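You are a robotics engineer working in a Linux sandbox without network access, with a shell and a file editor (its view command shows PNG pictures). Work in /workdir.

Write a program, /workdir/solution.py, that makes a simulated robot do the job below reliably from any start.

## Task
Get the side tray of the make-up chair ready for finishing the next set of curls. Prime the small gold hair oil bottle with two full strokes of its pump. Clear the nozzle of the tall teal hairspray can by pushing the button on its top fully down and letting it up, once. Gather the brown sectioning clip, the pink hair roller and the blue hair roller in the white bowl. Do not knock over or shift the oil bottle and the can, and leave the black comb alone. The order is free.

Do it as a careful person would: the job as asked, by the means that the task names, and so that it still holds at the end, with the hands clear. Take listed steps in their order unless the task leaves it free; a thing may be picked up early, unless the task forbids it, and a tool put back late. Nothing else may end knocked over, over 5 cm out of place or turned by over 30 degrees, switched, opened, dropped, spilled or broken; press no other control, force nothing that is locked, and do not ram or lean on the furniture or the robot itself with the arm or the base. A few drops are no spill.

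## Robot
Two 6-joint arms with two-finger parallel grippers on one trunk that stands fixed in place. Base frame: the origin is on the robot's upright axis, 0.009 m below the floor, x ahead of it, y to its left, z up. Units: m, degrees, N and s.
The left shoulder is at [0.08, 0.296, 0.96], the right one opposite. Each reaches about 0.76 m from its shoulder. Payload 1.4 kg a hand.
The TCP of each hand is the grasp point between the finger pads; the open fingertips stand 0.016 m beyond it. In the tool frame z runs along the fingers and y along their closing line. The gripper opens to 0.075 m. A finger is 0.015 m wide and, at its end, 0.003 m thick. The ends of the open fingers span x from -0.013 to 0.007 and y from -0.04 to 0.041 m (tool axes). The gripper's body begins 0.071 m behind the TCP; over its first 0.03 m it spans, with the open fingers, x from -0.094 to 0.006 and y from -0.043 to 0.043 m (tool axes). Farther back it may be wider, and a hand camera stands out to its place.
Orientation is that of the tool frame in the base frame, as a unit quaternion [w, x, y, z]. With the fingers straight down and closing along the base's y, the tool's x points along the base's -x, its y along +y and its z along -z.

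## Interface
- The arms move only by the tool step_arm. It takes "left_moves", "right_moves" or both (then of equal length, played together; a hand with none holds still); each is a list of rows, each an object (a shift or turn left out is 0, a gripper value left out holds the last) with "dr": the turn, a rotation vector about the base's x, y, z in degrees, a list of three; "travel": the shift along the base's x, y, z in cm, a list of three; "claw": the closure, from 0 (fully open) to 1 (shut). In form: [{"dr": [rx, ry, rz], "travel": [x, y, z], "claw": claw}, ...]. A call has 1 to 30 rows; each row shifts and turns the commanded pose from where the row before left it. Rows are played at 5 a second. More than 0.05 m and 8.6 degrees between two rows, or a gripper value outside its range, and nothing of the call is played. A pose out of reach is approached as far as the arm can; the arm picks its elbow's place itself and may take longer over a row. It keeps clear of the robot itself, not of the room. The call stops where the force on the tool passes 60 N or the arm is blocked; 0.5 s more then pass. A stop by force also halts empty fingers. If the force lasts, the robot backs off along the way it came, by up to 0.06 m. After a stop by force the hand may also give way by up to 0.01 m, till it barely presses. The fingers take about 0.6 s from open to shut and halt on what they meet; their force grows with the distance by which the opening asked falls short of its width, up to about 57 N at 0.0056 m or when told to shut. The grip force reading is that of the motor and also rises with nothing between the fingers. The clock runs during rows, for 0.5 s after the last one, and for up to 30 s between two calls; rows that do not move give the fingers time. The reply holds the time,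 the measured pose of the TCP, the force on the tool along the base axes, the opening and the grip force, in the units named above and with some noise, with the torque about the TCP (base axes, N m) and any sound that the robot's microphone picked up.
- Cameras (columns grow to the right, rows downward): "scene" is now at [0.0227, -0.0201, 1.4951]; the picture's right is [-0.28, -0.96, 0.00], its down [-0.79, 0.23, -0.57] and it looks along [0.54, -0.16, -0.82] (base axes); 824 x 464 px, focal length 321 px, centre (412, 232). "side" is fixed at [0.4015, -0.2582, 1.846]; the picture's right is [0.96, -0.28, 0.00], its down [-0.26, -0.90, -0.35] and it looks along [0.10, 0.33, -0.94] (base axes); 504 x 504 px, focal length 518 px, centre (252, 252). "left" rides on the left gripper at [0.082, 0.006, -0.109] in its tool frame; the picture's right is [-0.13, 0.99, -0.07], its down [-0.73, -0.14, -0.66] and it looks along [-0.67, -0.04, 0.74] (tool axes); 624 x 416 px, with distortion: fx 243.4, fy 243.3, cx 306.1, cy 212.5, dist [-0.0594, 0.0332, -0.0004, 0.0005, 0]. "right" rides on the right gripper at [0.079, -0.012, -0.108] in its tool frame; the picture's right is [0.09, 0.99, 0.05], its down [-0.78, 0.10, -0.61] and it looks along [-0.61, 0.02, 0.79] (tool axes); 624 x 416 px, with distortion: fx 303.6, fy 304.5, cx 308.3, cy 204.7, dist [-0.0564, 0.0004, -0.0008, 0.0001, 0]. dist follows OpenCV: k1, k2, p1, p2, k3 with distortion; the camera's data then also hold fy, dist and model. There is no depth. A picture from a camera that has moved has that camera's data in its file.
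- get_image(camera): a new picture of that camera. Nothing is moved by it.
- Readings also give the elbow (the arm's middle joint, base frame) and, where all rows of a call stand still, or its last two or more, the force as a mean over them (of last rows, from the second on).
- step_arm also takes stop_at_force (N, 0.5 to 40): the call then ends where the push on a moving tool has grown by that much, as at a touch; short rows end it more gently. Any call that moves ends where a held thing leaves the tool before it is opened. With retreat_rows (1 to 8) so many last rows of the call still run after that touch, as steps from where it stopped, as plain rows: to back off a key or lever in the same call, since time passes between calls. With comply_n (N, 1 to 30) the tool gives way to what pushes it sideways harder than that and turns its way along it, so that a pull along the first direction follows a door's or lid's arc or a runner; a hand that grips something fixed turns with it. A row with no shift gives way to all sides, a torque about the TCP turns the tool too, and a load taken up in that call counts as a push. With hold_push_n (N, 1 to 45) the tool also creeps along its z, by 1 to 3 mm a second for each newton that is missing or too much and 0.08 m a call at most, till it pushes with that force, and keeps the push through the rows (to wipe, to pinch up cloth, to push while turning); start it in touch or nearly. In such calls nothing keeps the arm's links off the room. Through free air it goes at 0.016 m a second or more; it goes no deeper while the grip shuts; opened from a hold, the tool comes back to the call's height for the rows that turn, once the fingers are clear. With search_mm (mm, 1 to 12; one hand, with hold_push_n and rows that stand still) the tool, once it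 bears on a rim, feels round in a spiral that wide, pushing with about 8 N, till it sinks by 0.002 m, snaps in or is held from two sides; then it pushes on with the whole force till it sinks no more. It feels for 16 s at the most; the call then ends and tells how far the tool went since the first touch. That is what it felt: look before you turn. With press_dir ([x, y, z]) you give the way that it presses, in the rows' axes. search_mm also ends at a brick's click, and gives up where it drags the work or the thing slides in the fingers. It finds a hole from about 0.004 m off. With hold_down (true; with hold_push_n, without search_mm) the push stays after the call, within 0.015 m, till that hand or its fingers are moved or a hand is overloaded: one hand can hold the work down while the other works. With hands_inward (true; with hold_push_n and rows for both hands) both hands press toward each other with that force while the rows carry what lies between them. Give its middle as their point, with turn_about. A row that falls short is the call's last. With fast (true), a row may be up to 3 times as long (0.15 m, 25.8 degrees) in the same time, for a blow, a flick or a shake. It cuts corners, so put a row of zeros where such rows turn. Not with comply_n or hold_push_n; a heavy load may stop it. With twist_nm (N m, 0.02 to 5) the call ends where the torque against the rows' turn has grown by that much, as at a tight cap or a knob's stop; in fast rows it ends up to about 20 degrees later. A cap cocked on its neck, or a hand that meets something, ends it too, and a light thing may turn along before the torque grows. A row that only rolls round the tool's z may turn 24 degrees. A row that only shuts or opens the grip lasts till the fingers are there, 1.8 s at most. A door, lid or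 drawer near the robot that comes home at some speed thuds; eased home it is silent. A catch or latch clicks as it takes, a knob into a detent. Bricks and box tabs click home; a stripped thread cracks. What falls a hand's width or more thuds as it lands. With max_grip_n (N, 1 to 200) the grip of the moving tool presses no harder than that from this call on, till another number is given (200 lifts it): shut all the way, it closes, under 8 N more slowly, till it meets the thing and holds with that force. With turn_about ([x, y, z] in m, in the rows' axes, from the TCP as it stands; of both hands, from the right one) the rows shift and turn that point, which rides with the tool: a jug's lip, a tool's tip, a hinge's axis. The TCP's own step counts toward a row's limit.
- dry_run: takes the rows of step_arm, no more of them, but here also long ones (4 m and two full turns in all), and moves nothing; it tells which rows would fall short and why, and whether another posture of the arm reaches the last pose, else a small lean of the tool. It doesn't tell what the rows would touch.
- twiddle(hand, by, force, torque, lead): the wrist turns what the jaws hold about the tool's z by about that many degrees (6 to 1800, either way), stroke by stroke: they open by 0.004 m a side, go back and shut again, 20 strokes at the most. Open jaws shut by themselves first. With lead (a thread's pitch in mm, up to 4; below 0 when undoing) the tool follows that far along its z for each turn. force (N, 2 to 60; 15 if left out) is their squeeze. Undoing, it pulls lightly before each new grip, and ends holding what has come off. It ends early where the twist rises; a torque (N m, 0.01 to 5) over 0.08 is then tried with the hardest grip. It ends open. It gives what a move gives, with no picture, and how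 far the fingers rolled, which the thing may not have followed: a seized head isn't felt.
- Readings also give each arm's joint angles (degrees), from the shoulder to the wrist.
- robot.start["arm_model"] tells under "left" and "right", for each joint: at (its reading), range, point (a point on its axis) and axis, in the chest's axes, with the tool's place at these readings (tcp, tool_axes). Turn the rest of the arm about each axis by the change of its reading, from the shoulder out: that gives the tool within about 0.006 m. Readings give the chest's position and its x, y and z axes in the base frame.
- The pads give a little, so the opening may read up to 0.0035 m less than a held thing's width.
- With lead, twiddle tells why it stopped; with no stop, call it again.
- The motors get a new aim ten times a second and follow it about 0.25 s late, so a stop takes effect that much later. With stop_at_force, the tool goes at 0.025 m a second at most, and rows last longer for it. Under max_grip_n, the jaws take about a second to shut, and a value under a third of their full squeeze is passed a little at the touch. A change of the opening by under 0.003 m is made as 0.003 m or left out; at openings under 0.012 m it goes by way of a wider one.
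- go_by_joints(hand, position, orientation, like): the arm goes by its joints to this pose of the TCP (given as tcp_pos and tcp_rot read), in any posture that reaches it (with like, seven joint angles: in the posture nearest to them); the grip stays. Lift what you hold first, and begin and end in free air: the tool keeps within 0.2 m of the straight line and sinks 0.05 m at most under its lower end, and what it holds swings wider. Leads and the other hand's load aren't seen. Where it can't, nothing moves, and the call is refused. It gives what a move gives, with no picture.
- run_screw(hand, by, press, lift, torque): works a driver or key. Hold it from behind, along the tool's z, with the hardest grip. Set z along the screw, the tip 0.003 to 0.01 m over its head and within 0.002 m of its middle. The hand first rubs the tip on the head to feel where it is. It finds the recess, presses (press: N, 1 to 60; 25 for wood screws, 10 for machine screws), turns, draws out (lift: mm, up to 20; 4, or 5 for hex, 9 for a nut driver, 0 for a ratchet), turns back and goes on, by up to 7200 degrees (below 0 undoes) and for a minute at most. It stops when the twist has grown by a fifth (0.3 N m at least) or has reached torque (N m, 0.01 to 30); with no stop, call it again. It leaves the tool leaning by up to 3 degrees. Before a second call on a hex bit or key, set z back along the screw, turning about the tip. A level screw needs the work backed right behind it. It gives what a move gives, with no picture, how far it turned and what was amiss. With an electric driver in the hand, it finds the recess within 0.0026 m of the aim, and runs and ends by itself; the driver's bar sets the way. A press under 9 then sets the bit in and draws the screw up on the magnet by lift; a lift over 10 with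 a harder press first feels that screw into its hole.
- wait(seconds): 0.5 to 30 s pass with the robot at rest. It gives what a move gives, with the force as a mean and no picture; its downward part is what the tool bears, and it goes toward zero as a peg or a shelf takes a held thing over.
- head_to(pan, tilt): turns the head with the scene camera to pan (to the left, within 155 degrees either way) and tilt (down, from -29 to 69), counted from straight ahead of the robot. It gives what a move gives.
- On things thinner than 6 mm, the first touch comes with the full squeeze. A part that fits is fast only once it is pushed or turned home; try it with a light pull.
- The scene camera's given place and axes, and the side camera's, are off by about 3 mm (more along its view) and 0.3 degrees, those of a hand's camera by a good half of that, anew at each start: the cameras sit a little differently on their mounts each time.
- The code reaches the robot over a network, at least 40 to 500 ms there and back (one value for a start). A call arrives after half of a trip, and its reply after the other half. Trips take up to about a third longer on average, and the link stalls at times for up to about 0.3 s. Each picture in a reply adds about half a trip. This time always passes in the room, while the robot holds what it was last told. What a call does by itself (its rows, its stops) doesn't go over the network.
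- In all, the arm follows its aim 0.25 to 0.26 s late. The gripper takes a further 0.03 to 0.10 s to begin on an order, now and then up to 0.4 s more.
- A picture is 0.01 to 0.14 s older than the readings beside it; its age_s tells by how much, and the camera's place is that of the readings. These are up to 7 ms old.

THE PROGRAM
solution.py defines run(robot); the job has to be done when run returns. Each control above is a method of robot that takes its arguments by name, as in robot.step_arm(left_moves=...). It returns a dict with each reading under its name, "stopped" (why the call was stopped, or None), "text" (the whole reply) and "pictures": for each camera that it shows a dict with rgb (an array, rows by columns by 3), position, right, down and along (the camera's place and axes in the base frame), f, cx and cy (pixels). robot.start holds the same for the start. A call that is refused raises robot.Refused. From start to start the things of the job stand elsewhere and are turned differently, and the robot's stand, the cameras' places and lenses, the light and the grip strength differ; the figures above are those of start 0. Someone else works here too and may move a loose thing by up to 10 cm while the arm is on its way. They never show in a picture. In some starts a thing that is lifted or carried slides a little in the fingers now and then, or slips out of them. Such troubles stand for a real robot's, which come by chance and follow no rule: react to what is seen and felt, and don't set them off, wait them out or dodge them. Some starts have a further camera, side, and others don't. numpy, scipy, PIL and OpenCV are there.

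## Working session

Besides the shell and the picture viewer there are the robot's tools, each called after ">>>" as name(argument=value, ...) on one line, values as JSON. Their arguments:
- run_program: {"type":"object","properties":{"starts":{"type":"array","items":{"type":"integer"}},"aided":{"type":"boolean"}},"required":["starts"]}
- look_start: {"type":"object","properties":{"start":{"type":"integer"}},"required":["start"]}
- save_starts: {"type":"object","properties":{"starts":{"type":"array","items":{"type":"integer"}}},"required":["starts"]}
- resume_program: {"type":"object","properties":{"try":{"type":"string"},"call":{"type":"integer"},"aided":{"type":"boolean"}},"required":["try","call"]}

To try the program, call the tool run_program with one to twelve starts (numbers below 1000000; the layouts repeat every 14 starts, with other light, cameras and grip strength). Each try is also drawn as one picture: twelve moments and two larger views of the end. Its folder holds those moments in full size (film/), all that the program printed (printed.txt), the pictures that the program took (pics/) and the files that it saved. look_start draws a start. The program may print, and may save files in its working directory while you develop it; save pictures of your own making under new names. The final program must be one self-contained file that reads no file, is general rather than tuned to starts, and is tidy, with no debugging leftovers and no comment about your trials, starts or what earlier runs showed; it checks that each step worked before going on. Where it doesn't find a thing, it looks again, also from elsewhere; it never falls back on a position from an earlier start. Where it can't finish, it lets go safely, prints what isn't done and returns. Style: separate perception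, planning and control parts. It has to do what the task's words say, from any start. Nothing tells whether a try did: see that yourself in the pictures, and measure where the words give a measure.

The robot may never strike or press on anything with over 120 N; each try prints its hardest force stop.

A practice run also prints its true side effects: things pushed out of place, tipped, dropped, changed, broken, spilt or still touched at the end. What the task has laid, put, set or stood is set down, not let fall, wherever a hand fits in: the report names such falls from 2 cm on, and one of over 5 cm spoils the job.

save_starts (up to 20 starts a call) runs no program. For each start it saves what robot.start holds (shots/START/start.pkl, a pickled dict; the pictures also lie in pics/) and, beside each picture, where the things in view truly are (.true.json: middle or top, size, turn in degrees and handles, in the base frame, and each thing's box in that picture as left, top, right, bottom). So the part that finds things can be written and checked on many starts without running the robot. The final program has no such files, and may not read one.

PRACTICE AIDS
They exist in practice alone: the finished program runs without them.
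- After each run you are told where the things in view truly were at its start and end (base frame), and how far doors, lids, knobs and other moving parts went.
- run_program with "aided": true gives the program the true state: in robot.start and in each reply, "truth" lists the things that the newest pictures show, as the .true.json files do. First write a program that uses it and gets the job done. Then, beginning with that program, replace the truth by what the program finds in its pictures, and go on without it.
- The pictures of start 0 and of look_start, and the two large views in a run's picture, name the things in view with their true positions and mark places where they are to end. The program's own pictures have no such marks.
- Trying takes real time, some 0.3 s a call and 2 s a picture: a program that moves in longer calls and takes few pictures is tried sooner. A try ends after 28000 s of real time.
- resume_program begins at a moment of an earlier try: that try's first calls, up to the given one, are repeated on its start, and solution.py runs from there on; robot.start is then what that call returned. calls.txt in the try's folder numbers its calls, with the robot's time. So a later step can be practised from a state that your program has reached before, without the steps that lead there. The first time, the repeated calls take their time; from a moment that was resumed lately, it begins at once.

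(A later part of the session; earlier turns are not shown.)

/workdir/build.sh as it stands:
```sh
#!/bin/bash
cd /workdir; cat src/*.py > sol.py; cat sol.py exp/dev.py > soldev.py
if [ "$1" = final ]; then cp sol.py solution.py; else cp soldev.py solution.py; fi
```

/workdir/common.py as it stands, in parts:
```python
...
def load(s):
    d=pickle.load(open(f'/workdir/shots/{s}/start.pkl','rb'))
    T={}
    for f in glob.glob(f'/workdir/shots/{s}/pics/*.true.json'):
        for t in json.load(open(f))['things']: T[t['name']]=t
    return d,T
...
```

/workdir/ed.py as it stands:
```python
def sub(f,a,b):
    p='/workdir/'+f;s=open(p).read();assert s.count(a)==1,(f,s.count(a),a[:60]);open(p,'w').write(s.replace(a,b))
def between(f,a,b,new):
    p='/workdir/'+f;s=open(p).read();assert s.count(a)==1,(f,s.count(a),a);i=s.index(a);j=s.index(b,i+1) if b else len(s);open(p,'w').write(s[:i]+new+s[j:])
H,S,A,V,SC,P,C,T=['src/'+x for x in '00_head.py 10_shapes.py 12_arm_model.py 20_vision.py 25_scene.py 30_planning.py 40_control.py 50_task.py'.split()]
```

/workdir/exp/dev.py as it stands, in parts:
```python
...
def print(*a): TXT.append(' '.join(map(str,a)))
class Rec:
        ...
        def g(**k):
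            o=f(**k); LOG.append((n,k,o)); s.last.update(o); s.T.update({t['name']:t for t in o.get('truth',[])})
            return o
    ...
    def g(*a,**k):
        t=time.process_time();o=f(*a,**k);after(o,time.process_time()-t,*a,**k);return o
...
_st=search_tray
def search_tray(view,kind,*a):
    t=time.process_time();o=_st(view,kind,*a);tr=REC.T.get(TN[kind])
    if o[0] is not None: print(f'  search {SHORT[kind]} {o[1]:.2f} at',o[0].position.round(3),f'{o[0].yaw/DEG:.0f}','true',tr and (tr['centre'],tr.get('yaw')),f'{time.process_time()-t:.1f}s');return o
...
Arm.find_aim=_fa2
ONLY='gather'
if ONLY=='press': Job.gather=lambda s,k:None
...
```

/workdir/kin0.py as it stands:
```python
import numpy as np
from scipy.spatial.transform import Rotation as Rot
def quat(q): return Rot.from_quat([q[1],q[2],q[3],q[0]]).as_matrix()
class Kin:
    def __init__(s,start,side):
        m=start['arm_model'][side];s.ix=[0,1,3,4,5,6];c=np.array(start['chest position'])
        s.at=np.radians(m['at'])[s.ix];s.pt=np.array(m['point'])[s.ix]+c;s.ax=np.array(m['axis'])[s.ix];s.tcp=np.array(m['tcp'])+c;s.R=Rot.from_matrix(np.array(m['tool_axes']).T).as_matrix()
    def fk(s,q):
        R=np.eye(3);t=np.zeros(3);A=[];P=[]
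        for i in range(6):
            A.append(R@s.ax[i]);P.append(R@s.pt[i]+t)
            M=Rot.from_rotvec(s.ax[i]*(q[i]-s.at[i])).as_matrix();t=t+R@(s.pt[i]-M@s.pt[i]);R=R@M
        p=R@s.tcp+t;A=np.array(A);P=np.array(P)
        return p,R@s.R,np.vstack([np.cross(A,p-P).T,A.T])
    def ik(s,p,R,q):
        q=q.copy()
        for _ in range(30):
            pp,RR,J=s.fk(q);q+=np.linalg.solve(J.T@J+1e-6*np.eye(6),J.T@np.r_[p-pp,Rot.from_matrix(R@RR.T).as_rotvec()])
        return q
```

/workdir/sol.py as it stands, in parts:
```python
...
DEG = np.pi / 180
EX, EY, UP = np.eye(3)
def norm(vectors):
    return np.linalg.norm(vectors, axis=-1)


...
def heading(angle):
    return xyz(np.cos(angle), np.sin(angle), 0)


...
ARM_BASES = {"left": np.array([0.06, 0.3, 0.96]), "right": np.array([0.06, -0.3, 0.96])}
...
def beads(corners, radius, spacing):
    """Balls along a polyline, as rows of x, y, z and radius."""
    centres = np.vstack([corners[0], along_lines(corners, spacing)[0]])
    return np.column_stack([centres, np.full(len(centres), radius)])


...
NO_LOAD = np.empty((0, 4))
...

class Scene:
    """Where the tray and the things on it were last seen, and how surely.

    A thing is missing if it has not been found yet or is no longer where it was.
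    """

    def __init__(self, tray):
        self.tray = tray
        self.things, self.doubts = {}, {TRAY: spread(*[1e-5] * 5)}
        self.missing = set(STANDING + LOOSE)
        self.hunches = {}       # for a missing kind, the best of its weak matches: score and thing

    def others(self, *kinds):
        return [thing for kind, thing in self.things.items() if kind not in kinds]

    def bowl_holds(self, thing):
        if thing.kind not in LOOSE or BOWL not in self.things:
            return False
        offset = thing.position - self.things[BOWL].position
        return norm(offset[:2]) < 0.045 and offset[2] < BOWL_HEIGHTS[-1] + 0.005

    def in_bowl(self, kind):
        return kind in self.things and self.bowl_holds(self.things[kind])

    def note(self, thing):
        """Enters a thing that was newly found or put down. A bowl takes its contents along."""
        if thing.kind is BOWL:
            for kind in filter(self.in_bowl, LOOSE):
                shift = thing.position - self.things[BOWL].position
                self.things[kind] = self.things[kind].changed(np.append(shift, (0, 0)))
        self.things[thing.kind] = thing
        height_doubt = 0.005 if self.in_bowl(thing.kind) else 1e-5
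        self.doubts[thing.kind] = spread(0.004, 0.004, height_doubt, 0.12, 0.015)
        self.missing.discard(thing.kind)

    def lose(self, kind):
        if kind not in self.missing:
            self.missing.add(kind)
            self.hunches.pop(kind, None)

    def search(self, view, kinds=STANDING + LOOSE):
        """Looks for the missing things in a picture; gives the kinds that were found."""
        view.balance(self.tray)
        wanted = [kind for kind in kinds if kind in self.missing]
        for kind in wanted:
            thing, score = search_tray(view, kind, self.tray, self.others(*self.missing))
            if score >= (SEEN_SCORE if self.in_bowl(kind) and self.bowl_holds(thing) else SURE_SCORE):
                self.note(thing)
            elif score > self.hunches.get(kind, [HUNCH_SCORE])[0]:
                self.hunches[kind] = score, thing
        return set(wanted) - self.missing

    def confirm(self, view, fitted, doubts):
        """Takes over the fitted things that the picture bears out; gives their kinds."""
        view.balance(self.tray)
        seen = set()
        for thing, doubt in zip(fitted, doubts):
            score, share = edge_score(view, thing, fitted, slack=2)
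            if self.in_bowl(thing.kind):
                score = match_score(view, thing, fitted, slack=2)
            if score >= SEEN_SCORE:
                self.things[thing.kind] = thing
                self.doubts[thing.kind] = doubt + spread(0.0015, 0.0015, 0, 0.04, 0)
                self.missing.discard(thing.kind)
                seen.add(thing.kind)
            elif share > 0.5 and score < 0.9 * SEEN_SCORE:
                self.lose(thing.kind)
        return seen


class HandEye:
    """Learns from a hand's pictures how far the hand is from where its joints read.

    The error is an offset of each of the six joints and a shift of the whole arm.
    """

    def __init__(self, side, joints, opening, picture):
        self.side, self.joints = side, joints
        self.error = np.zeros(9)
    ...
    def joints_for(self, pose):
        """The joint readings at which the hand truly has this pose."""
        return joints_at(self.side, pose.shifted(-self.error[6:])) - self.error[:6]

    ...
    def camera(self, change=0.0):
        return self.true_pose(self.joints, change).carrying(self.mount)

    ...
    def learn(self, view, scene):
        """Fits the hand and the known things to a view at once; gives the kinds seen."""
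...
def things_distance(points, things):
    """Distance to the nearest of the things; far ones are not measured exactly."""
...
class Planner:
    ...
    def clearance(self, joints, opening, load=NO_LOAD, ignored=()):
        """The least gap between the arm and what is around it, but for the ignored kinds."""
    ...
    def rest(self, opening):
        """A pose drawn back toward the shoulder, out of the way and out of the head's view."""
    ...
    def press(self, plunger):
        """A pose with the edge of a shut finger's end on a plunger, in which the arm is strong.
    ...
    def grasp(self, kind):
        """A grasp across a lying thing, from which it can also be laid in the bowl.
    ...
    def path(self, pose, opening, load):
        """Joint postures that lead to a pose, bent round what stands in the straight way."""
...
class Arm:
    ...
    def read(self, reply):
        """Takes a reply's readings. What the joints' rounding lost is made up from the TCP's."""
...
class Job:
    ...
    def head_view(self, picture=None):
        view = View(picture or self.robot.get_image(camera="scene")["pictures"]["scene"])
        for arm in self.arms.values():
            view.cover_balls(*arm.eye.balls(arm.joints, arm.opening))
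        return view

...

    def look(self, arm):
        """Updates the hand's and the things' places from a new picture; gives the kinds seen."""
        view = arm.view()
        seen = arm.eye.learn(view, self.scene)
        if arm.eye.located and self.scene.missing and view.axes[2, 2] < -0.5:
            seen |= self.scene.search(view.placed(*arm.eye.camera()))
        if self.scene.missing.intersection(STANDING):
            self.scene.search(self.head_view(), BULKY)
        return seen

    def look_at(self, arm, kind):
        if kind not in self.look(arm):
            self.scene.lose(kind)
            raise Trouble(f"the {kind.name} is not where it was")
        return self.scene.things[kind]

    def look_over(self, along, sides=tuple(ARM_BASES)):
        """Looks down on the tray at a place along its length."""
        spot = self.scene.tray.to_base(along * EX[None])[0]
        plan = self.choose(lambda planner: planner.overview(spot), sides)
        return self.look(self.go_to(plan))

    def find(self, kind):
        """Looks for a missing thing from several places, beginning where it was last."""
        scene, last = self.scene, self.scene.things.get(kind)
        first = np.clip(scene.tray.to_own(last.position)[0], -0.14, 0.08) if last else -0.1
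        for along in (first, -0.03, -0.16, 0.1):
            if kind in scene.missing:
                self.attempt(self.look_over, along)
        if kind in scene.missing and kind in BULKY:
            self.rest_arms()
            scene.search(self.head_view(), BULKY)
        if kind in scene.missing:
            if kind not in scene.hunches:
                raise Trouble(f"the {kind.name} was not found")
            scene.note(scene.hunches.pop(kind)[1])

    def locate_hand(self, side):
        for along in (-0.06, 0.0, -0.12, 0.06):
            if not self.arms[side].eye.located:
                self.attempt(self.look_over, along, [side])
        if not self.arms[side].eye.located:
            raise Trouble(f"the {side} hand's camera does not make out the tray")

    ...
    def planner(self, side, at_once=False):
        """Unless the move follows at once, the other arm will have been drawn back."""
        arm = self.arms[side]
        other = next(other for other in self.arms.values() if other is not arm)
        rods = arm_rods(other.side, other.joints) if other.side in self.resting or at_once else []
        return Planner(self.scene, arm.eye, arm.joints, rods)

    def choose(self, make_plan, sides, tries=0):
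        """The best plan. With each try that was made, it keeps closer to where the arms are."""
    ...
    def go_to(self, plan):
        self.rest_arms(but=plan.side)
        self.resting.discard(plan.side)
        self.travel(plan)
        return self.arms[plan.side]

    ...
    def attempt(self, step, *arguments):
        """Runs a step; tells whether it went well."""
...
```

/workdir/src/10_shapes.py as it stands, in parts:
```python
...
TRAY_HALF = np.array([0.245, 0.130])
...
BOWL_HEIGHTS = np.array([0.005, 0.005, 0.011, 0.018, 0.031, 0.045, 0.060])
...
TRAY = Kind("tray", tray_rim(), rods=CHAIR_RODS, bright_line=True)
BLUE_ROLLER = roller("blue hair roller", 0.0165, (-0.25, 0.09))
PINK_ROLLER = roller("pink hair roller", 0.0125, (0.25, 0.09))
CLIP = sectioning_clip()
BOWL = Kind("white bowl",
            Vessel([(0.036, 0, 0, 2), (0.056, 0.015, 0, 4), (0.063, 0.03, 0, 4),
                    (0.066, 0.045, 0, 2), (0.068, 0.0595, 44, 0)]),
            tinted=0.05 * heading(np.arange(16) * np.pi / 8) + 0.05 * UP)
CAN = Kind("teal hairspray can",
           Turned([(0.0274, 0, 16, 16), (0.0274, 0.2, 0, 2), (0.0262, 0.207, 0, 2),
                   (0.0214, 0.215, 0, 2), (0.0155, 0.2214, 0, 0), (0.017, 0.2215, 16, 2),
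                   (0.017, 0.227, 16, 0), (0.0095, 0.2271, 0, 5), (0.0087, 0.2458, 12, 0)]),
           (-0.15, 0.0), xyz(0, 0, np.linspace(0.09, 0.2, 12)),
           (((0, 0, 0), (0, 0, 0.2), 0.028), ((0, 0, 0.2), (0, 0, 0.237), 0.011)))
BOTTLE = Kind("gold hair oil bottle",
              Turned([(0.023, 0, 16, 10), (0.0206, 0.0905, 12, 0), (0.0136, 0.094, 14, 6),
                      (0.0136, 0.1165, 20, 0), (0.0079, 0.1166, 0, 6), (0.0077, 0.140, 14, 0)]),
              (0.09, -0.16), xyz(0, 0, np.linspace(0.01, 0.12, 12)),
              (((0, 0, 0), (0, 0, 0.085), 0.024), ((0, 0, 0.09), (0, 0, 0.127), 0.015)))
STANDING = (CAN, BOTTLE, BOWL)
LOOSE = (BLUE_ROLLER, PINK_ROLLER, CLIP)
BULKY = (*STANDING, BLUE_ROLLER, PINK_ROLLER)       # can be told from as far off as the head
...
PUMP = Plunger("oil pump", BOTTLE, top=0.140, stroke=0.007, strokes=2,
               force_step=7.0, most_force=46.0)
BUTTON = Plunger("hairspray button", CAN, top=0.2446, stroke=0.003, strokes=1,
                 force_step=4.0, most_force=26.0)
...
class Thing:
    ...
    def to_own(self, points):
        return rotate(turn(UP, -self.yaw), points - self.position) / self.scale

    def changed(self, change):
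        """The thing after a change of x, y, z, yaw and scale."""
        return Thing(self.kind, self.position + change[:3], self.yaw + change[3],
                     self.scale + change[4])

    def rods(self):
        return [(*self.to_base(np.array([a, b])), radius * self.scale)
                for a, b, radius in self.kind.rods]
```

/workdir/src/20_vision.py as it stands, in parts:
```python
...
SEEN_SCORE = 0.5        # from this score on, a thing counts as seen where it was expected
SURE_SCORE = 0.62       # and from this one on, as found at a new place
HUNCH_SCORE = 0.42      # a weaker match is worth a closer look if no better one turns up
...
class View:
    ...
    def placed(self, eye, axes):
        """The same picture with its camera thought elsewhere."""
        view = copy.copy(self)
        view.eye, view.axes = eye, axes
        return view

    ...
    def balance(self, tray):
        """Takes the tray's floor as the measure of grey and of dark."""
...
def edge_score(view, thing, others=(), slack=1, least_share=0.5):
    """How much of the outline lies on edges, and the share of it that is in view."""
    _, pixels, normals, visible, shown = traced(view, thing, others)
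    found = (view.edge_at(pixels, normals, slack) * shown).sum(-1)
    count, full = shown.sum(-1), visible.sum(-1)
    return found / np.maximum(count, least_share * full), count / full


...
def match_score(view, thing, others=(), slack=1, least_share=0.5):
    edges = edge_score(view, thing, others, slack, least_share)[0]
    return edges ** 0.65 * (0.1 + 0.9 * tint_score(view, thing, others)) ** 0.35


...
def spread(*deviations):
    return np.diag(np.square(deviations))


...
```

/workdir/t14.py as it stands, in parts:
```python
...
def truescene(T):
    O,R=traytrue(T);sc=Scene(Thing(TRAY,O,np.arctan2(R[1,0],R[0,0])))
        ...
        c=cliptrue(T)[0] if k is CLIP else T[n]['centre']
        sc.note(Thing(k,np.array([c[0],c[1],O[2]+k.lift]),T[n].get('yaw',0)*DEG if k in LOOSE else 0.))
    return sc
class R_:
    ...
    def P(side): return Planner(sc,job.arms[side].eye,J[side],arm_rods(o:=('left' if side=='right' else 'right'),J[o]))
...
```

```bash
cd /workdir && python3 - <<'E'
from ed import *
between(SC,"class Scene:","class HandEye:",'''class Scene:
    """Where the tray and the things on it were last seen, and how surely.

    A thing is missing if it has not been found yet or is no longer seen where it was.
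    """

    def __init__(self, tray):
        self.tray = tray
        self.things, self.doubts = {}, {TRAY: spread(*[1e-5] * 5)}
        self.missing = set(STANDING + LOOSE)
        self.bars = dict.fromkeys(self.missing, SURE_SCORE)     # the score that ends a search
        self.hunches = {}                   # the best match below that, as its score and the thing

    def others(self, *kinds):
        return [thing for kind, thing in self.things.items() if kind not in kinds]

    def bowl_holds(self, thing):
        if thing is None or thing.kind not in LOOSE or BOWL not in self.things:
            return False
        offset = thing.position - self.things[BOWL].position
        return norm(offset[:2]) < 0.045 and offset[2] < BOWL_HEIGHTS[-1] + 0.005

    def in_bowl(self, kind):
        return self.bowl_holds(self.things.get(kind))

    def note(self, thing):
        """Enters a thing that was newly found or put down. A bowl takes its contents along."""
        if thing.kind is BOWL:
            for kind in list(filter(self.in_bowl, LOOSE)):
                shift = thing.position - self.things[BOWL].position
                self.things[kind] = self.things[kind].changed(np.append(shift, (0, 0)))
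        self.things[thing.kind] = thing
        height_doubt = 0.005 if self.in_bowl(thing.kind) else 1e-5
        self.doubts[thing.kind] = spread(0.004, 0.004, height_doubt, 0.12, 0.015)
        self.missing.discard(thing.kind)

    def lose(self, kind):
        """Marks a thing as missing. It may have been mistaken, so the next search is stricter."""
        if kind not in self.missing:
            self.missing.add(kind)
            self.hunches.pop(kind, None)
            self.bars[kind] = min(self.bars[kind] + 0.06, 0.8)

    def search(self, view, kinds):
        """Looks in a picture for those of the kinds that are missing; gives the ones found."""
        view.balance(self.tray)
        wanted = [kind for kind in kinds if kind in self.missing]
        for kind in wanted:
            thing, score = search_tray(view, kind, self.tray, self.others(*self.missing))
            expected = self.in_bowl(kind) and self.bowl_holds(thing)
            if score >= (SEEN_SCORE if expected else self.bars[kind]):
                self.note(thing)
            elif score > self.hunches.get(kind, [HUNCH_SCORE])[0]:
                self.hunches[kind] = score, thing
        return set(wanted) - self.missing

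    def reconsider(self, view, kind):
        """Searches a close view around a thing, which from afar may be matched end for end."""
        view.balance(self.tray)
        old, others = self.things[kind], self.others(kind, *self.missing)
        thing, score = search_tray(view, kind, self.tray, others, near=old.position)
        if score > max(SEEN_SCORE, match_score(view, old, others) + 0.04):
            self.note(thing)

    def confirm(self, view, fitted, doubts):
        """Takes over the fitted things that the picture bears out; gives their kinds."""
        view.balance(self.tray)
        seen = set()
        for thing, doubt in zip(fitted, doubts):
            score, share = edge_score(view, thing, fitted, slack=2)
            if self.in_bowl(thing.kind) or thing.kind in self.missing:
                score = match_score(view, thing, fitted, slack=2)
            if score >= SEEN_SCORE:
                self.things[thing.kind] = thing
                self.doubts[thing.kind] = doubt + spread(0.0015, 0.0015, 0, 0.04, 0)
                self.missing.discard(thing.kind)
                seen.add(thing.kind)
            elif share > 0.5 and score < 0.9 * SEEN_SCORE:
                self.lose(thing.kind)
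        return seen


''')
between(T,"    def look(self","    def look_at(",'''    def look(self, arm, sought=None):
        """Updates the hand's and the things' places from a new picture; gives the kinds seen."""
        view = arm.view()
        seen = arm.eye.learn(view, self.scene)
        if arm.eye.located:
            view = view.placed(*arm.eye.camera())
            if sought is CLIP and CLIP in seen and not self.scene.in_bowl(CLIP):
                self.scene.reconsider(view, CLIP)
            seen |= self.scene.search(view, STANDING + LOOSE if sought is CLIP else BULKY)
        if self.scene.missing.intersection(STANDING):
            self.scene.search(self.head_view(), BULKY)
        return seen

''')
s=open(T).read().replace("if kind not in self.look(arm):","if kind not in self.look(arm, kind):");open(T,'w').write(s)
sub(T,"def look_over(self, along, sides=tuple(ARM_BASES)):","def look_over(self, along, sought=None, sides=tuple(ARM_BASES)):")
sub(T,"return self.look(self.go_to(plan))","self.look(self.go_to(plan), sought)")
sub(T,"self.attempt(self.look_over, along)","self.attempt(self.look_over, along, kind)")
sub(T,"self.look_over, along, [side])","self.look_over, along, None, [side])")
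sub(T,"        self.look(arm)\n        self.find(kind)","        self.look(arm, kind)\n        self.find(kind)")
sub('exp/dev.py',"def search_tray(view,kind,*a):","def search_tray(view,kind,*a,**k):")
sub('exp/dev.py',"_st(view,kind,*a);","_st(view,kind,*a,**k);")
E
./build.sh; cat t14.py
```

```text
from common import *
from sol import *
import time,sys
from kin0 import quat
np.set_printoptions(suppress=True,linewidth=220)
def truescene(T):
    O,R=traytrue(T);sc=Scene(Thing(TRAY,O,np.arctan2(R[1,0],R[0,0])))
    for k,n in {CAN:'teal hairspray button',BOTTLE:'hair oil bottle',BOWL:'tint bowl',BLUE_ROLLER:'medium hair roller',PINK_ROLLER:'small hair roller',CLIP:'sectioning clip'}.items():
        c=cliptrue(T)[0] if k is CLIP else T[n]['centre']
        sc.note(Thing(k,np.array([c[0],c[1],O[2]+k.lift]),T[n].get('yaw',0)*DEG if k in LOOSE else 0.))
    return sc
class R_:
    def __init__(s,d): s.start=d
def one(s):
    d,T=load(s);job=Job(R_(d));job.scene=sc=truescene(T);out=[f'{s} mount '+str([((a.eye.mount.position-a.eye.given_mount.position)*1000).round(1) for a in job.arms.values()])]
    J={k:a.joints for k,a in job.arms.items()}
    def P(side): return Planner(sc,job.arms[side].eye,J[side],arm_rods(o:=('left' if side=='right' else 'right'),J[o]))
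    def do(tag,f,ign=(),sides=J,load=NO_LOAD):
        t=time.time();p=min((f(P(k)) for k in sides),key=lambda p:p.cost);pl=P(p.side);q=pl.eye.joints_for(p.target);t1=time.time()
        try: path=pl.path(p.lookout,p.opening,load);g=pl.clearance(path,p.opening,load).min()
        except Trouble: g=-1
        J[p.side]=pl.eye.joints_for(p.lookout)
        out.append(f'{tag} {p.side[0]} c{p.cost:.1f} t{np.arccos(-p.target.rotation[2,2].clip(-1,1))/DEG:.0f} s{q[0]/DEG:.0f} r{q[5]/DEG:.0f} g{pl.clearance(q[None],p.opening,ignored=ign)[0]*1000:.0f}/{g*1000:.0f} {t1-t:.0f}+{time.time()-t1:.0f}s');return p
    for k in J: do('rest',lambda p:p.rest(.075),sides=[k])
    rest=dict(J)
    for k in J: do('over',lambda p:p.overview(sc.tray.to_base(-.06*EX[None])[0]),sides=[k]);J['left']=rest['left']
    for pl in (PUMP,BUTTON): do(pl.name[-4:],lambda p:p.press(pl),[pl.kind])
    for k in LOOSE:
        J.update(rest)
        g=do(k.name[:4],lambda p:p.grasp(k),[k]);h=hold(sc.things.pop(k),g.target);J[g.side]=joints_at(g.side,g.target.shifted(.09*UP))
        p=do('put',lambda p:p.placing(h),list(filter(sc.in_bowl,LOOSE)),[g.side],load_balls(h));pose=p.target.carrying(h.pose);sc.note(Thing(k,pose.position,bearing(pose.rotation[:,0])))
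        o=pose.position-sc.things[BOWL].position;out[-1]+=f' @{norm(o[:2])*1000:.0f},{o[2]*1000:.0f}'
    return ' | '.join(out)
if __name__=='__main__':
    from multiprocessing import Pool
    for o in Pool(2).imap(one,[int(x) for x in sys.argv[1:]] or range(14)): print(o)
```

```bash
cd /workdir && cat > t36.py <<'E'
from t14 import *
def moved(sc,k,rng):
    t=sc.things[k]
    for _ in range(500):
        n=replace(t,position=t.position+rng.uniform(.04,.1)*heading(rng.uniform(0,6.28)))
        if k is BOWL: B=np.column_stack([n.position+.06*heading(np.arange(24)*np.pi/12)+.035*UP,np.full(24,.008)])
        else: B=np.vstack([beads([a,b,b],r,.01) for a,b,r in n.rods()])
        if (np.abs(sc.tray.to_own(B[:,:3])[:,:2])+B[:,3:]<TRAY_HALF-.012).all() and (things_distance(B[:,:3]+(.03*UP if k in LOOSE else 0),[sc.things[BOWL]]*(k is not BOWL))-B[:,3]).min()>.008 and (things_distance(B[:,:3],sc.others(k))-B[:,3]).min()>.008: return n
def one(s):
    d,T=load(s);job=Job(R_(d));rng=np.random.default_rng(s);out=[];N=0
    job.scene=truescene(T)
    for k,a in job.arms.items(): a.joints=a.eye.joints_for(job.planner(k).rest(.075).target);job.resting.add(k)
    for k in [K_[n] for n in sys.argv[1:]]:
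        job.scene=sc=truescene(T)
        if k is not BLUE_ROLLER and k in LOOSE: sc.things.pop(BLUE_ROLLER)
        if k is CLIP: sc.things.pop(PINK_ROLLER)
        n=moved(sc,k,rng)
        if n is None: continue
        sc.things[k]=n;N+=1;tag=f'{s} {k.name[:5]} {sc.tray.to_own(n.position)[:2].round(2)} y{(n.yaw-sc.tray.yaw)/DEG%180:.0f}'
        try:
            if k in (BOTTLE,CAN): p=job.choose(lambda P:P.press(PUMP if k is BOTTLE else BUTTON),ARM_BASES)
            else: k=CLIP if k is BOWL else k;p=job.choose(lambda P:P.grasp(k),ARM_BASES)
            pl=job.planner(p.side);g=pl.clearance(np.array([pl.eye.joints_for(x) for x in (p.target,p.lookout)]),p.opening,ignored=[k])
            pl.path(p.lookout,p.opening,NO_LOAD)
            if g.min()<.003 or p.cost>15: out.append(f'{tag} c{p.cost:.0f} g{(g*1000).round()}')
        except Trouble as e: out.append(f'{tag} {e}')
    return N,out
K_=dict(blue=BLUE_ROLLER,pink=PINK_ROLLER,clip=CLIP,bowl=BOWL,bot=BOTTLE,can=CAN)
if __name__=='__main__':
    from multiprocessing import Pool
    R=Pool(2).map(one,range(14));print(sum(r[0] for r in R));print('\n'.join(sorted(sum((r[1] for r in R),[]),key=lambda l:l.split()[1])))
E
time OMP_NUM_THREADS=1 python3 t36.py blue blue blue pink pink pink clip clip clip bowl bot can
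```

```text
168
0 gold  [0.2  0.02] y39 c21 g[27. 19.]
0 teal  [0.19 0.04] y39 no hand can get there
2 teal  [0.16 0.05] y40 no hand can get there
2 white [-0.06  0.05] y40 c9 g[ 1. 22.]
3 white [0.03 0.03] y85 no hand can get there
6 white [-0.08  0.03] y48 c9 g[ 2. 12.]
real	1m49.738s
user	3m5.115s
sys	0m3.150s
```

```bash
cd /workdir && sed -i "s/^ONLY='gather'/ONLY=None/" exp/dev.py && ./build.sh && df -h /workdir | tail -1 && du -sh runs
```

```text
/dev/vda        252G  4.7G   77G   6% /
1.9G	runs
```

>>> run_program(starts=[28,29,31,32,33,34,35,36,37,38], aided=true)

```text
start 28: the program ran to its end; ended at 371 s after 155 calls; force stops 0; side effects: none; picture: runs/028_start28/film.png
truly, at the start (base frame, m): oil pump middle [0.682, -0.103, 0.908], slid to -0.0 (shut 0.0, open 0.007); teal hairspray button middle [0.703, -0.042, 1.014], slid to -0.0 (shut 0.0, open 0.003); sectioning clip middle [0.514, 0.134, 0.784], turned 90.0 degrees; tint bowl middle [0.579, 0.017, 0.808], turned 97.0 degrees; small hair roller middle [0.475, 0.063, 0.791], turned 97.0 degrees; medium hair roller middle [0.419, 0.121, 0.795], turned 97.0 degrees; brown clip jaw middle [0.525, 0.135, 0.784], turned to -0.0 degrees (shut 0.0, open 32.0); tail comb middle [0.632, 0.129, 0.779], turned 137.0 degrees; hair oil bottle middle [0.68, -0.105, 0.836], turned 127.0 degrees; firm hold hairspray can middle [0.703, -0.042, 0.891], turned 69.0 degrees
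truly, at the end (base frame, m): oil pump middle [0.682, -0.103, 0.908], slid to -0.0 (shut 0.0, open 0.007); teal hairspray button middle [0.703, -0.042, 1.014], slid to -0.0 (shut 0.0, open 0.003); sectioning clip middle [0.581, 0.034, 0.825], turned -10.0 degrees; tint bowl middle [0.579, 0.017, 0.808], turned 97.0 degrees; small hair roller middle [0.562, 0.028, 0.795], turned 59.0 degrees; medium hair roller middle [0.597, 0.007, 0.799], turned 60.0 degrees
truly, parts that move: oil pump slides from 0 (shut) to 7 (open) mm: -0 at the start, -0 to 7 on the way, -0 at the end; teal hairspray button slides from 0 (shut) to 3 (open) mm: -0 at the start, -0 to 3 on the way, -0 at the end; brown clip jaw turns from 0 (shut) to 32 (open) degrees: -0 at the start, -0 to -0 on the way, -0 at the end
The tray is ready.

start 29: the program ran to its end; ended at 317 s after 158 calls; force stops 0; side effects: none; picture: runs/028_start29/film.png
truly, at the start (base frame, m): oil pump middle [0.659, -0.279, 0.907], slid to -0.0 (shut 0.0, open 0.007); teal hairspray button middle [0.68, -0.218, 1.014], slid to -0.0 (shut 0.0, open 0.003); sectioning clip middle [0.491, -0.01, 0.783], turned 142.0 degrees; tint bowl middle [0.556, -0.159, 0.807], turned 97.0 degrees; small hair roller middle [0.452, -0.113, 0.79], turned 97.0 degrees; medium hair roller middle [0.396, -0.054, 0.794], turned 97.0 degrees; hair oil bottle middle [0.657, -0.281, 0.836], turned 127.0 degrees; firm hold hairspray can middle [0.68, -0.218, 0.89], turned 69.0 degrees; brown clip jaw middle [0.497, 0.0, 0.783], turned to -0.0 degrees (shut 0.0, open 32.0); tail comb middle [0.61, -0.047, 0.779], turned 137.0 degrees
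truly, at the end (base frame, m): oil pump middle [0.655, -0.276, 0.907], slid to -0.0 (shut 0.0, open 0.007); teal hairspray button middle [0.68, -0.218, 1.014], slid to -0.0 (shut 0.0, open 0.003); sectioning clip middle [0.552, -0.16, 0.808], turned 106.0 degrees; tint bowl middle [0.559, -0.159, 0.807], turned 97.0 degrees; small hair roller middle [0.537, -0.16, 0.794], turned -88.0 degrees; medium hair roller middle [0.581, -0.152, 0.799], turned 108.0 degrees
truly, parts that move: oil pump slides from 0 (shut) to 7 (open) mm: -0 at the start, -0 to 7 on the way, -0 at the end; teal hairspray button slides from 0 (shut) to 3 (open) mm: -0 at the start, -0 to 3 on the way, -0 at the end; brown clip jaw turns from 0 (shut) to 32 (open) degrees: -0 at the start, -0 to -0 on the way, -0 at the end
The tray is ready.

start 31: the program ran to its end; ended at 739 s after 327 calls; force stops 0; side effects: none; picture: runs/028_start31/film.png
truly, at the start (base frame, m): oil pump middle [0.562, -0.165, 0.889], slid to -0.0 (shut 0.0, open 0.007); teal hairspray button middle [0.621, -0.138, 0.996], slid to -0.0 (shut 0.0, open 0.003); sectioning clip middle [0.638, 0.147, 0.766], turned 69.0 degrees; tint bowl middle [0.578, -0.007, 0.789], turned 51.0 degrees; small hair roller middle [0.539, 0.1, 0.773], turned 51.0 degrees; medium hair roller middle [0.542, 0.18, 0.776], turned 51.0 degrees; hair oil bottle middle [0.56, -0.164, 0.818], turned 81.0 degrees; firm hold hairspray can middle [0.621, -0.138, 0.872], turned 23.0 degrees; brown clip jaw middle [0.649, 0.144, 0.766], turned to -0.0 degrees (shut 0.0, open 32.0); tail comb middle [0.695, 0.031, 0.761], turned 91.0 degrees
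truly, at the end (base frame, m): oil pump middle [0.562, -0.164, 0.889], slid to -0.0 (shut 0.0, open 0.007); teal hairspray button middle [0.621, -0.138, 0.996], slid to -0.0 (shut 0.0, open 0.003); sectioning clip middle [0.577, -0.005, 0.783], turned 2.0 degrees; tint bowl middle [0.58, -0.009, 0.789], turned 52.0 degrees; small hair roller middle [0.578, 0.012, 0.777], turned 8.0 degrees; medium hair roller middle [0.581, -0.03, 0.781], turned 2.0 degrees
truly, parts that move: oil pump slides from 0 (shut) to 7 (open) mm: -0 at the start, -0 to 7 on the way, -0 at the end; teal hairspray button slides from 0 (shut) to 3 (open) mm: -0 at the start, -0 to 3 on the way, -0 at the end; brown clip jaw turns from 0 (shut) to 32 (open) degrees: -0 at the start, -0 to -0 on the way, -0 at the end
gather: the brown sectioning clip did not stay in the bowl
gather: the hand did not get a steady view of the brown sectioning clip
gather: the brown sectioning clip is not where it was
gather: the brown sectioning clip is not where it was
gather: the brown sectioning clip is not where it was
gather: the brown sectioning clip is not where it was
gather: the brown sectioning clip is not where it was
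gather: the brown sectioning clip is not where it was
gather: the hand did not get a steady view of the brown sectioning clip
gather: the brown sectioning clip is not where it was
gather: the brown sectioning clip is not where it was
gather: the hand did not get a steady view of the brown sectioning clip
Not done: the brown sectioning clip is not in the bowl

start 32: the program ran to its end; ended at 303 s after 153 calls; force stops 0; side effects: none; picture: runs/028_start32/film.png
truly, at the start (base frame, m): oil pump middle [0.538, -0.392, 0.901], slid to -0.0 (shut 0.0, open 0.007); teal hairspray button middle [0.569, -0.336, 1.007], slid to -0.0 (shut 0.0, open 0.003); sectioning clip middle [0.407, -0.113, 0.777], turned 139.0 degrees; tint bowl middle [0.458, -0.256, 0.801], turned 87.0 degrees; small hair roller middle [0.363, -0.192, 0.784], turned 87.0 degrees; medium hair roller middle [0.319, -0.125, 0.788], turned 87.0 degrees; hair oil bottle middle [0.536, -0.393, 0.83], turned 117.0 degrees; brown clip jaw middle [0.413, -0.103, 0.777], turned to -0.0 degrees (shut 0.0, open 32.0)
truly, at the end (base frame, m): oil pump middle [0.538, -0.392, 0.901], slid to -0.0 (shut 0.0, open 0.007); teal hairspray button middle [0.569, -0.336, 1.007], slid to -0.0 (shut 0.0, open 0.003); sectioning clip middle [0.453, -0.258, 0.799], turned 73.0 degrees; tint bowl middle [0.452, -0.258, 0.801], turned 86.0 degrees; small hair roller middle [0.474, -0.262, 0.788], turned 78.0 degrees; medium hair roller middle [0.435, -0.254, 0.792], turned 75.0 degrees; brown clip jaw middle [0.462, -0.26, 0.805], turned to -0.0 degrees (shut 0.0, open 32.0); hair oil bottle middle [0.536, -0.393, 0.83], turned 117.0 degrees; firm hold hairspray can middle [0.569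, -0.336, 0.884], turned 59.0 degrees
truly, parts that move: oil pump slides from 0 (shut) to 7 (open) mm: -0 at the start, -0 to 7 on the way, -0 at the end; teal hairspray button slides from 0 (shut) to 3 (open) mm: -0 at the start, -0 to 3 on the way, -0 at the end; brown clip jaw turns from 0 (shut) to 32 (open) degrees: -0 at the start, -0 to -0 on the way, -0 at the end
The tray is ready.

start 33: the program ran to its end; ended at 319 s after 157 calls; force stops 0; side effects: none; picture: runs/028_start33/film.png
truly, at the start (base frame, m): oil pump middle [0.539, -0.058, 0.895], slid to -0.0 (shut 0.0, open 0.007); teal hairspray button middle [0.561, 0.002, 1.002], slid to -0.0 (shut 0.0, open 0.003); sectioning clip middle [0.372, 0.185, 0.771], turned -30.0 degrees; tint bowl middle [0.439, 0.065, 0.795], turned 95.0 degrees; small hair roller middle [0.337, 0.114, 0.778], turned 95.0 degrees; medium hair roller middle [0.283, 0.174, 0.782], turned 95.0 degrees; brown clip jaw middle [0.368, 0.175, 0.771], turned to -0.0 degrees (shut 0.0, open 32.0); tail comb middle [0.496, 0.175, 0.767], turned 135.0 degrees; hair oil bottle middle [0.537, -0.06, 0.824], turned 125.0 degrees; firm hold hairspray can middle [0.561, 0.002, 0.878], turned 67.0 degrees
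truly, at the end (base frame, m): oil pump middle [0.538, -0.058, 0.895], slid to -0.0 (shut 0.0, open 0.007); teal hairspray button middle [0.561, 0.002, 1.002], slid to -0.0 (shut 0.0, open 0.003); sectioning clip middle [0.432, 0.059, 0.795], turned 77.0 degrees; tint bowl middle [0.439, 0.052, 0.795], turned 94.0 degrees; small hair roller middle [0.417, 0.062, 0.783], turned 65.0 degrees; medium hair roller middle [0.461, 0.05, 0.786], turned 83.0 degrees; brown clip jaw middle [0.443, 0.059, 0.791], turned to -0.0 degrees (shut 0.0, open 32.0); tail comb middle [0.496, 0.175, 0.767], turned 135.0 degrees
truly, parts that move: oil pump slides from 0 (shut) to 7 (open) mm: -0 at the start, -0 to 7 on the way, -0 at the end; teal hairspray button slides from 0 (shut) to 3 (open) mm: -0 at the start, -0 to 3 on the way, -0 at the end; brown clip jaw turns from 0 (shut) to 32 (open) degrees: -0 at the start, -0 to -0 on the way, -0 at the end
The tray is ready.

start 34: the program ran to its end; ended at 292 s after 161 calls; force stops 0; side effects: none; picture: runs/028_start34/film.png
truly, at the start (base frame, m): oil pump middle [0.542, -0.338, 0.901], slid to -0.0 (shut 0.0, open 0.007); teal hairspray button middle [0.571, -0.281, 1.008], slid to -0.0 (shut 0.0, open 0.003); sectioning clip middle [0.419, -0.057, 0.778], turned -102.0 degrees; tint bowl middle [0.458, -0.204, 0.801], turned 88.0 degrees; small hair roller middle [0.362, -0.143, 0.785], turned 88.0 degrees; medium hair roller middle [0.315, -0.077, 0.788], turned 88.0 degrees; brown clip jaw middle [0.407, -0.056, 0.778], turned to -0.0 degrees (shut 0.0, open 32.0); hair oil bottle middle [0.54, -0.339, 0.83], turned 118.0 degrees
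truly, at the end (base frame, m): oil pump middle [0.542, -0.338, 0.901], slid to -0.0 (shut 0.0, open 0.007); teal hairspray button middle [0.572, -0.281, 1.008], slid to -0.0 (shut 0.0, open 0.003); sectioning clip middle [0.458, -0.208, 0.798], turned -108.0 degrees; tint bowl middle [0.45, -0.203, 0.801], turned 88.0 degrees; small hair roller middle [0.471, -0.21, 0.789], turned 72.0 degrees; medium hair roller middle [0.43, -0.195, 0.793], turned 70.0 degrees; brown clip jaw middle [0.446, -0.206, 0.797], turned to -0.0 degrees (shut 0.0, open 32.0); hair oil bottle middle [0.54, -0.339, 0.83], turned 118.0 degrees; firm hold hairspray can middle [0.572, -0.281, 0.885], turned 61.0 degrees
truly, parts that move: oil pump slides from 0 (shut) to 7 (open) mm: -0 at the start, -0 to 7 on the way, -0 at the end; teal hairspray button slides from 0 (shut) to 3 (open) mm: -0 at the start, -0 to 3 on the way, -0 at the end; brown clip jaw turns from 0 (shut) to 32 (open) degrees: -0 at the start, -0 to -0 on the way, -0 at the end
The tray is ready.

start 35: the program ran to its end; ended at 496 s after 234 calls; force stops 0; side effects: none; picture: runs/028_start35/film.png
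truly, at the start (base frame, m): oil pump middle [0.515, -0.094, 0.897], slid to -0.0 (shut 0.0, open 0.007); teal hairspray button middle [0.539, -0.035, 1.004], slid to -0.0 (shut 0.0, open 0.003); sectioning clip middle [0.364, 0.156, 0.773], turned -93.0 degrees; tint bowl middle [0.419, 0.032, 0.797], turned 94.0 degrees; small hair roller middle [0.317, 0.083, 0.78], turned 94.0 degrees; medium hair roller middle [0.265, 0.145, 0.784], turned 94.0 degrees; brown clip jaw middle [0.353, 0.156, 0.773], turned to -0.0 degrees (shut 0.0, open 32.0); hair oil bottle middle [0.513, -0.095, 0.826], turned 124.0 degrees; tail comb middle [0.478, 0.14, 0.769], turned 134.0 degrees; firm hold hairspray can middle [0.539, -0.035, 0.88], turned 66.0 degrees; make-up chair middle [0.671, 0.255, 0.615], turned 48.0 degrees
truly, at the end (base frame, m): oil pump middle [0.515, -0.094, 0.897], slid to -0.0 (shut 0.0, open 0.007); teal hairspray button middle [0.539, -0.034, 1.004], slid to -0.0 (shut 0.0, open 0.003); sectioning clip middle [0.429, 0.026, 0.802], turned -103.0 degrees; tint bowl middle [0.417, 0.028, 0.797], turned 89.0 degrees; small hair roller middle [0.438, 0.021, 0.784], turned 75.0 degrees; medium hair roller middle [0.395, 0.031, 0.789], turned -100.0 degrees; brown clip jaw middle [0.419, 0.027, 0.796], turned to -0.0 degrees (shut 0.0, open 32.0); tail comb middle [0.478, 0.14, 0.769], turned 134.0 degrees; firm hold hairspray can middle [0.539, -0.034, 0.88], turned 66.0 degrees
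truly, parts that move: oil pump slides from 0 (shut) to 7 (open) mm: -0 at the start, -0 to 7 on the way, -0 at the end; teal hairspray button slides from 0 (shut) to 3 (open) mm: -0 at the start, -0 to 3 on the way, -0 at the end; brown clip jaw turns from 0 (shut) to 32 (open) degrees: -0 at the start, -0 to -0 on the way, -0 at the end
work: the hand could not be lined up with the teal hairspray can
The tray is ready.

start 36: the program ran to its end; ended at 1591 s after 1110 calls; force stops 0; side effects: none; picture: runs/028_start36/film.png
truly, at the start (base frame, m): oil pump middle [0.577, -0.354, 0.904], slid to -0.0 (shut 0.0, open 0.007); teal hairspray button middle [0.611, -0.299, 1.01], slid to -0.0 (shut 0.0, open 0.003); sectioning clip middle [0.478, -0.097, 0.78], turned -26.0 degrees; tint bowl middle [0.504, -0.213, 0.804], turned 84.0 degrees; small hair roller middle [0.413, -0.145, 0.787], turned 84.0 degrees; medium hair roller middle [0.372, -0.076, 0.791], turned 84.0 degrees; brown clip jaw middle [0.474, -0.107, 0.78], turned to -0.0 degrees (shut 0.0, open 32.0); hair oil bottle middle [0.575, -0.355, 0.832], turned 114.0 degrees
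truly, at the end (base frame, m): oil pump middle [0.568, -0.347, 0.904], slid to -0.0 (shut 0.0, open 0.007); teal hairspray button middle [0.61, -0.299, 1.01], slid to -0.0 (shut 0.0, open 0.003); sectioning clip middle [0.491, -0.22, 0.798], turned -48.0 degrees; tint bowl middle [0.493, -0.223, 0.804], turned 86.0 degrees; small hair roller middle [0.502, -0.212, 0.791], turned -40.0 degrees; medium hair roller middle [0.372, -0.076, 0.791], turned 84.0 degrees; brown clip jaw middle [0.485, -0.228, 0.803], turned to -0.0 degrees (shut 0.0, open 32.0); hair oil bottle middle [0.566, -0.348, 0.832], turned 112.0 degrees
truly, parts that move: oil pump slides from 0 (shut) to 7 (open) mm: -0 at the start, -0 to 7 on the way, -0 at the end; teal hairspray button slides from 0 (shut) to 3 (open) mm: -0 at the start, -0 to -0 on the way, -0 at the end; brown clip jaw turns from 0 (shut) to 32 (open) degrees: -0 at the start, -0 to -0 on the way, -0 at the end
work: stopped in row 6 (right hand): the arm was blocked (hand on something outside); the commanded pose is now the measured one
work: the hand could not be lined up with the gold hair oil bottle
work: the hand did not get a steady view of the gold hair oil bottle
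work: the hand did not get a steady view of the teal hairspray can
work: the hand could not be lined up with the teal hairspray can
work: the hand could not be lined up with the teal hairspray can
work: the hand could not be lined up with the teal hairspray can
work: the hand could not be lined up with the teal hairspray can
work: the hand could not be lined up with the teal hairspray can
gather: the hand could not be lined up with the blue hair roller
gather: the hand could not be lined up with the blue hair roller
gather: the hand could not be lined up with the blue hair roller
gather: the hand could not be lined up with the blue hair roller
gather: the hand could not be lined up with the blue hair roller
gather: the hand could not be lined up with the blue hair roller
gather: the hand could not be lined up with the pink hair roller
gather: the hand could not be lined up with the pink hair roller
gather: the hand could not be lined up with the pink hair roller
gather: the hand could not be lined up with the pink hair roller
gather: the hand could not be lined up with the pink hair roller
gather: the hand could not be lined up with the pink hair roller
gather: the hand could not be lined up with the blue hair roller
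gather: the hand could not be lined up with the blue hair roller
gather: the hand could not be lined up with the blue hair roller
gather: the hand could not be lined up with the blue hair roller
gather: the hand could not be lined up with the blue hair roller
gather: the hand could not be lined up with the blue hair roller
gather: the hand could not be lined up with the pink hair roller
gather: the hand could not be lined up with the pink hair roller
Not done: the oil pump got 1 of 2 sure full strokes; the hairspray button got 0 of 1 sure full strokes; the blue hair roller is not in the bowl

start 37: the program ran to its end; ended at 273 s after 138 calls; force stops 0; side effects: none; picture: runs/028_start37/film.png
truly, at the start (base frame, m): oil pump middle [0.476, -0.178, 0.901], slid to -0.0 (shut 0.0, open 0.007); teal hairspray button middle [0.536, -0.154, 1.007], slid to -0.0 (shut 0.0, open 0.003); sectioning clip middle [0.583, 0.122, 0.777], turned -126.0 degrees; tint bowl middle [0.502, -0.021, 0.801], turned 47.0 degrees; small hair roller middle [0.47, 0.088, 0.784], turned 47.0 degrees; medium hair roller middle [0.478, 0.168, 0.788], turned 47.0 degrees; hair oil bottle middle [0.474, -0.177, 0.829], turned 77.0 degrees; firm hold hairspray can middle [0.536, -0.154, 0.884], turned 19.0 degrees; brown clip jaw middle [0.573, 0.128, 0.777], turned to -0.0 degrees (shut 0.0, open 32.0); tail comb middle [0.621, 0.009, 0.772], turned 87.0 degrees
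truly, at the end (base frame, m): oil pump middle [0.476, -0.178, 0.901], slid to -0.0 (shut 0.0, open 0.007); teal hairspray button middle [0.536, -0.154, 1.007], slid to -0.0 (shut 0.0, open 0.003); sectioning clip middle [0.501, -0.014, 0.808], turned -166.0 degrees; tint bowl middle [0.5, -0.021, 0.801], turned 47.0 degrees; small hair roller middle [0.497, -0.007, 0.788], turned 30.0 degrees; medium hair roller middle [0.512, -0.039, 0.792], turned 34.0 degrees; hair oil bottle middle [0.473, -0.177, 0.829], turned 77.0 degrees; firm hold hairspray can middle [0.536, -0.154, 0.884], turned 19.0 degrees
truly, parts that move: oil pump slides from 0 (shut) to 7 (open) mm: -0 at the start, -0 to 7 on the way, -0 at the end; teal hairspray button slides from 0 (shut) to 3 (open) mm: -0 at the start, -0 to 3 on the way, -0 at the end; brown clip jaw turns from 0 (shut) to 32 (open) degrees: -0 at the start, -0 to -0 on the way, -0 at the end
The tray is ready.

start 38: the program ran to its end; ended at 2431 s after 1409 calls; force stops 0; side effects: hair oil pump was pressed out of turn; picture: runs/028_start38/film.png
truly, at the start (base frame, m): oil pump middle [0.596, -0.218, 0.906], slid to -0.0 (shut 0.0, open 0.007); teal hairspray button middle [0.617, -0.157, 1.013], slid to -0.0 (shut 0.0, open 0.003); sectioning clip middle [0.437, 0.048, 0.783], turned -45.0 degrees; tint bowl middle [0.494, -0.098, 0.806], turned 97.0 degrees; small hair roller middle [0.389, -0.051, 0.79], turned 97.0 degrees; medium hair roller middle [0.334, 0.007, 0.793], turned 97.0 degrees; hair oil bottle middle [0.594, -0.22, 0.835], turned 127.0 degrees; firm hold hairspray can middle [0.617, -0.157, 0.89], turned 69.0 degrees; tail comb middle [0.547, 0.014,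 0.778], turned 137.0 degrees; brown clip jaw middle [0.43, 0.04, 0.783], turned to -0.0 degrees (shut 0.0, open 32.0)
truly, at the end (base frame, m): oil pump middle [0.558, -0.217, 0.906], slid to -0.0 (shut 0.0, open 0.007); teal hairspray button middle [0.617, -0.157, 1.013], slid to -0.0 (shut 0.0, open 0.003); sectioning clip middle [0.436, 0.048, 0.783], turned -46.0 degrees; tint bowl middle [0.494, -0.098, 0.806], turned 97.0 degrees; small hair roller middle [0.389, -0.051, 0.79], turned 97.0 degrees; medium hair roller middle [0.341, 0.005, 0.793], turned 83.0 degrees
truly, parts that move: oil pump slides from 0 (shut) to 7 (open) mm: -0 at the start, -0 to 4.9 on the way, -0 at the end; teal hairspray button slides from 0 (shut) to 3 (open) mm: -0 at the start, -0 to -0 on the way, -0 at the end; brown clip jaw turns from 0 (shut) to 32 (open) degrees: -0 at the start, -0 to -0 on the way, -0 at the end
ther: the hand did not get a steady view of the blue hair roller
gather: the hand could not be lined up with the blue hair roller
gather: the hand could not be lined up with the blue hair roller
gather: the hand could not be lined up with the blue hair roller
gather: the hand could not be lined up with the blue hair roller
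gather: the hand could not be lined up with the pink hair roller
gather: the hand could not be lined up with the pink hair roller
gather: the hand did not get a steady view of the pink hair roller
gather: the hand could not be lined up with the pink hair roller
gather: the hand could not be lined up with the pink hair roller
gather: the hand could not be lined up with the pink hair roller
gather: the hand could not be lined up with the brown sectioning clip
gather: the hand could not be lined up with the brown sectioning clip
gather: the hand could not be lined up with the brown sectioning clip
gather: the hand could not be lined up with the brown sectioning clip
gather: the hand could not be lined up with the brown sectioning clip
gather: the hand could not be lined up with the brown sectioning clip
gather: the hand could not be lined up with the blue hair roller
gather: the hand could not be lined up with the blue hair roller
gather: the hand did not get a steady view of the blue hair roller
gather: the hand could not be lined up with the blue hair roller
gather: the hand could not be lined up with the blue hair roller
gather: the hand could not be lined up with the blue hair roller
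gather: the hand could not be lined up with the pink hair roller
gather: the hand could not be lined up with the pink hair roller
gather: the hand could not be lined up with the pink hair roller
gather: the hand could not be lined up with the pink hair roller
gather: the hand could not be lined up with the pink hair roller
gather: the hand could not be lined up with the pink hair roller
gather: the hand could not be lined up with the brown sectioning clip
gather: the hand could not be lined up with the brown sectioning clip
gather: the hand could not be lined up with the brown sectioning clip
gather: the hand could not be lined up with the brown sectioning clip
gather: the hand could not be lined up with the brown sectioning clip
gather: the hand could not be lined up with the brown sectioning clip
Not done: the oil pump got 1 of 2 sure full strokes; the hairspray button got 0 of 1 sure full strokes; the blue hair roller is not in the bowl; the pink hair r
```

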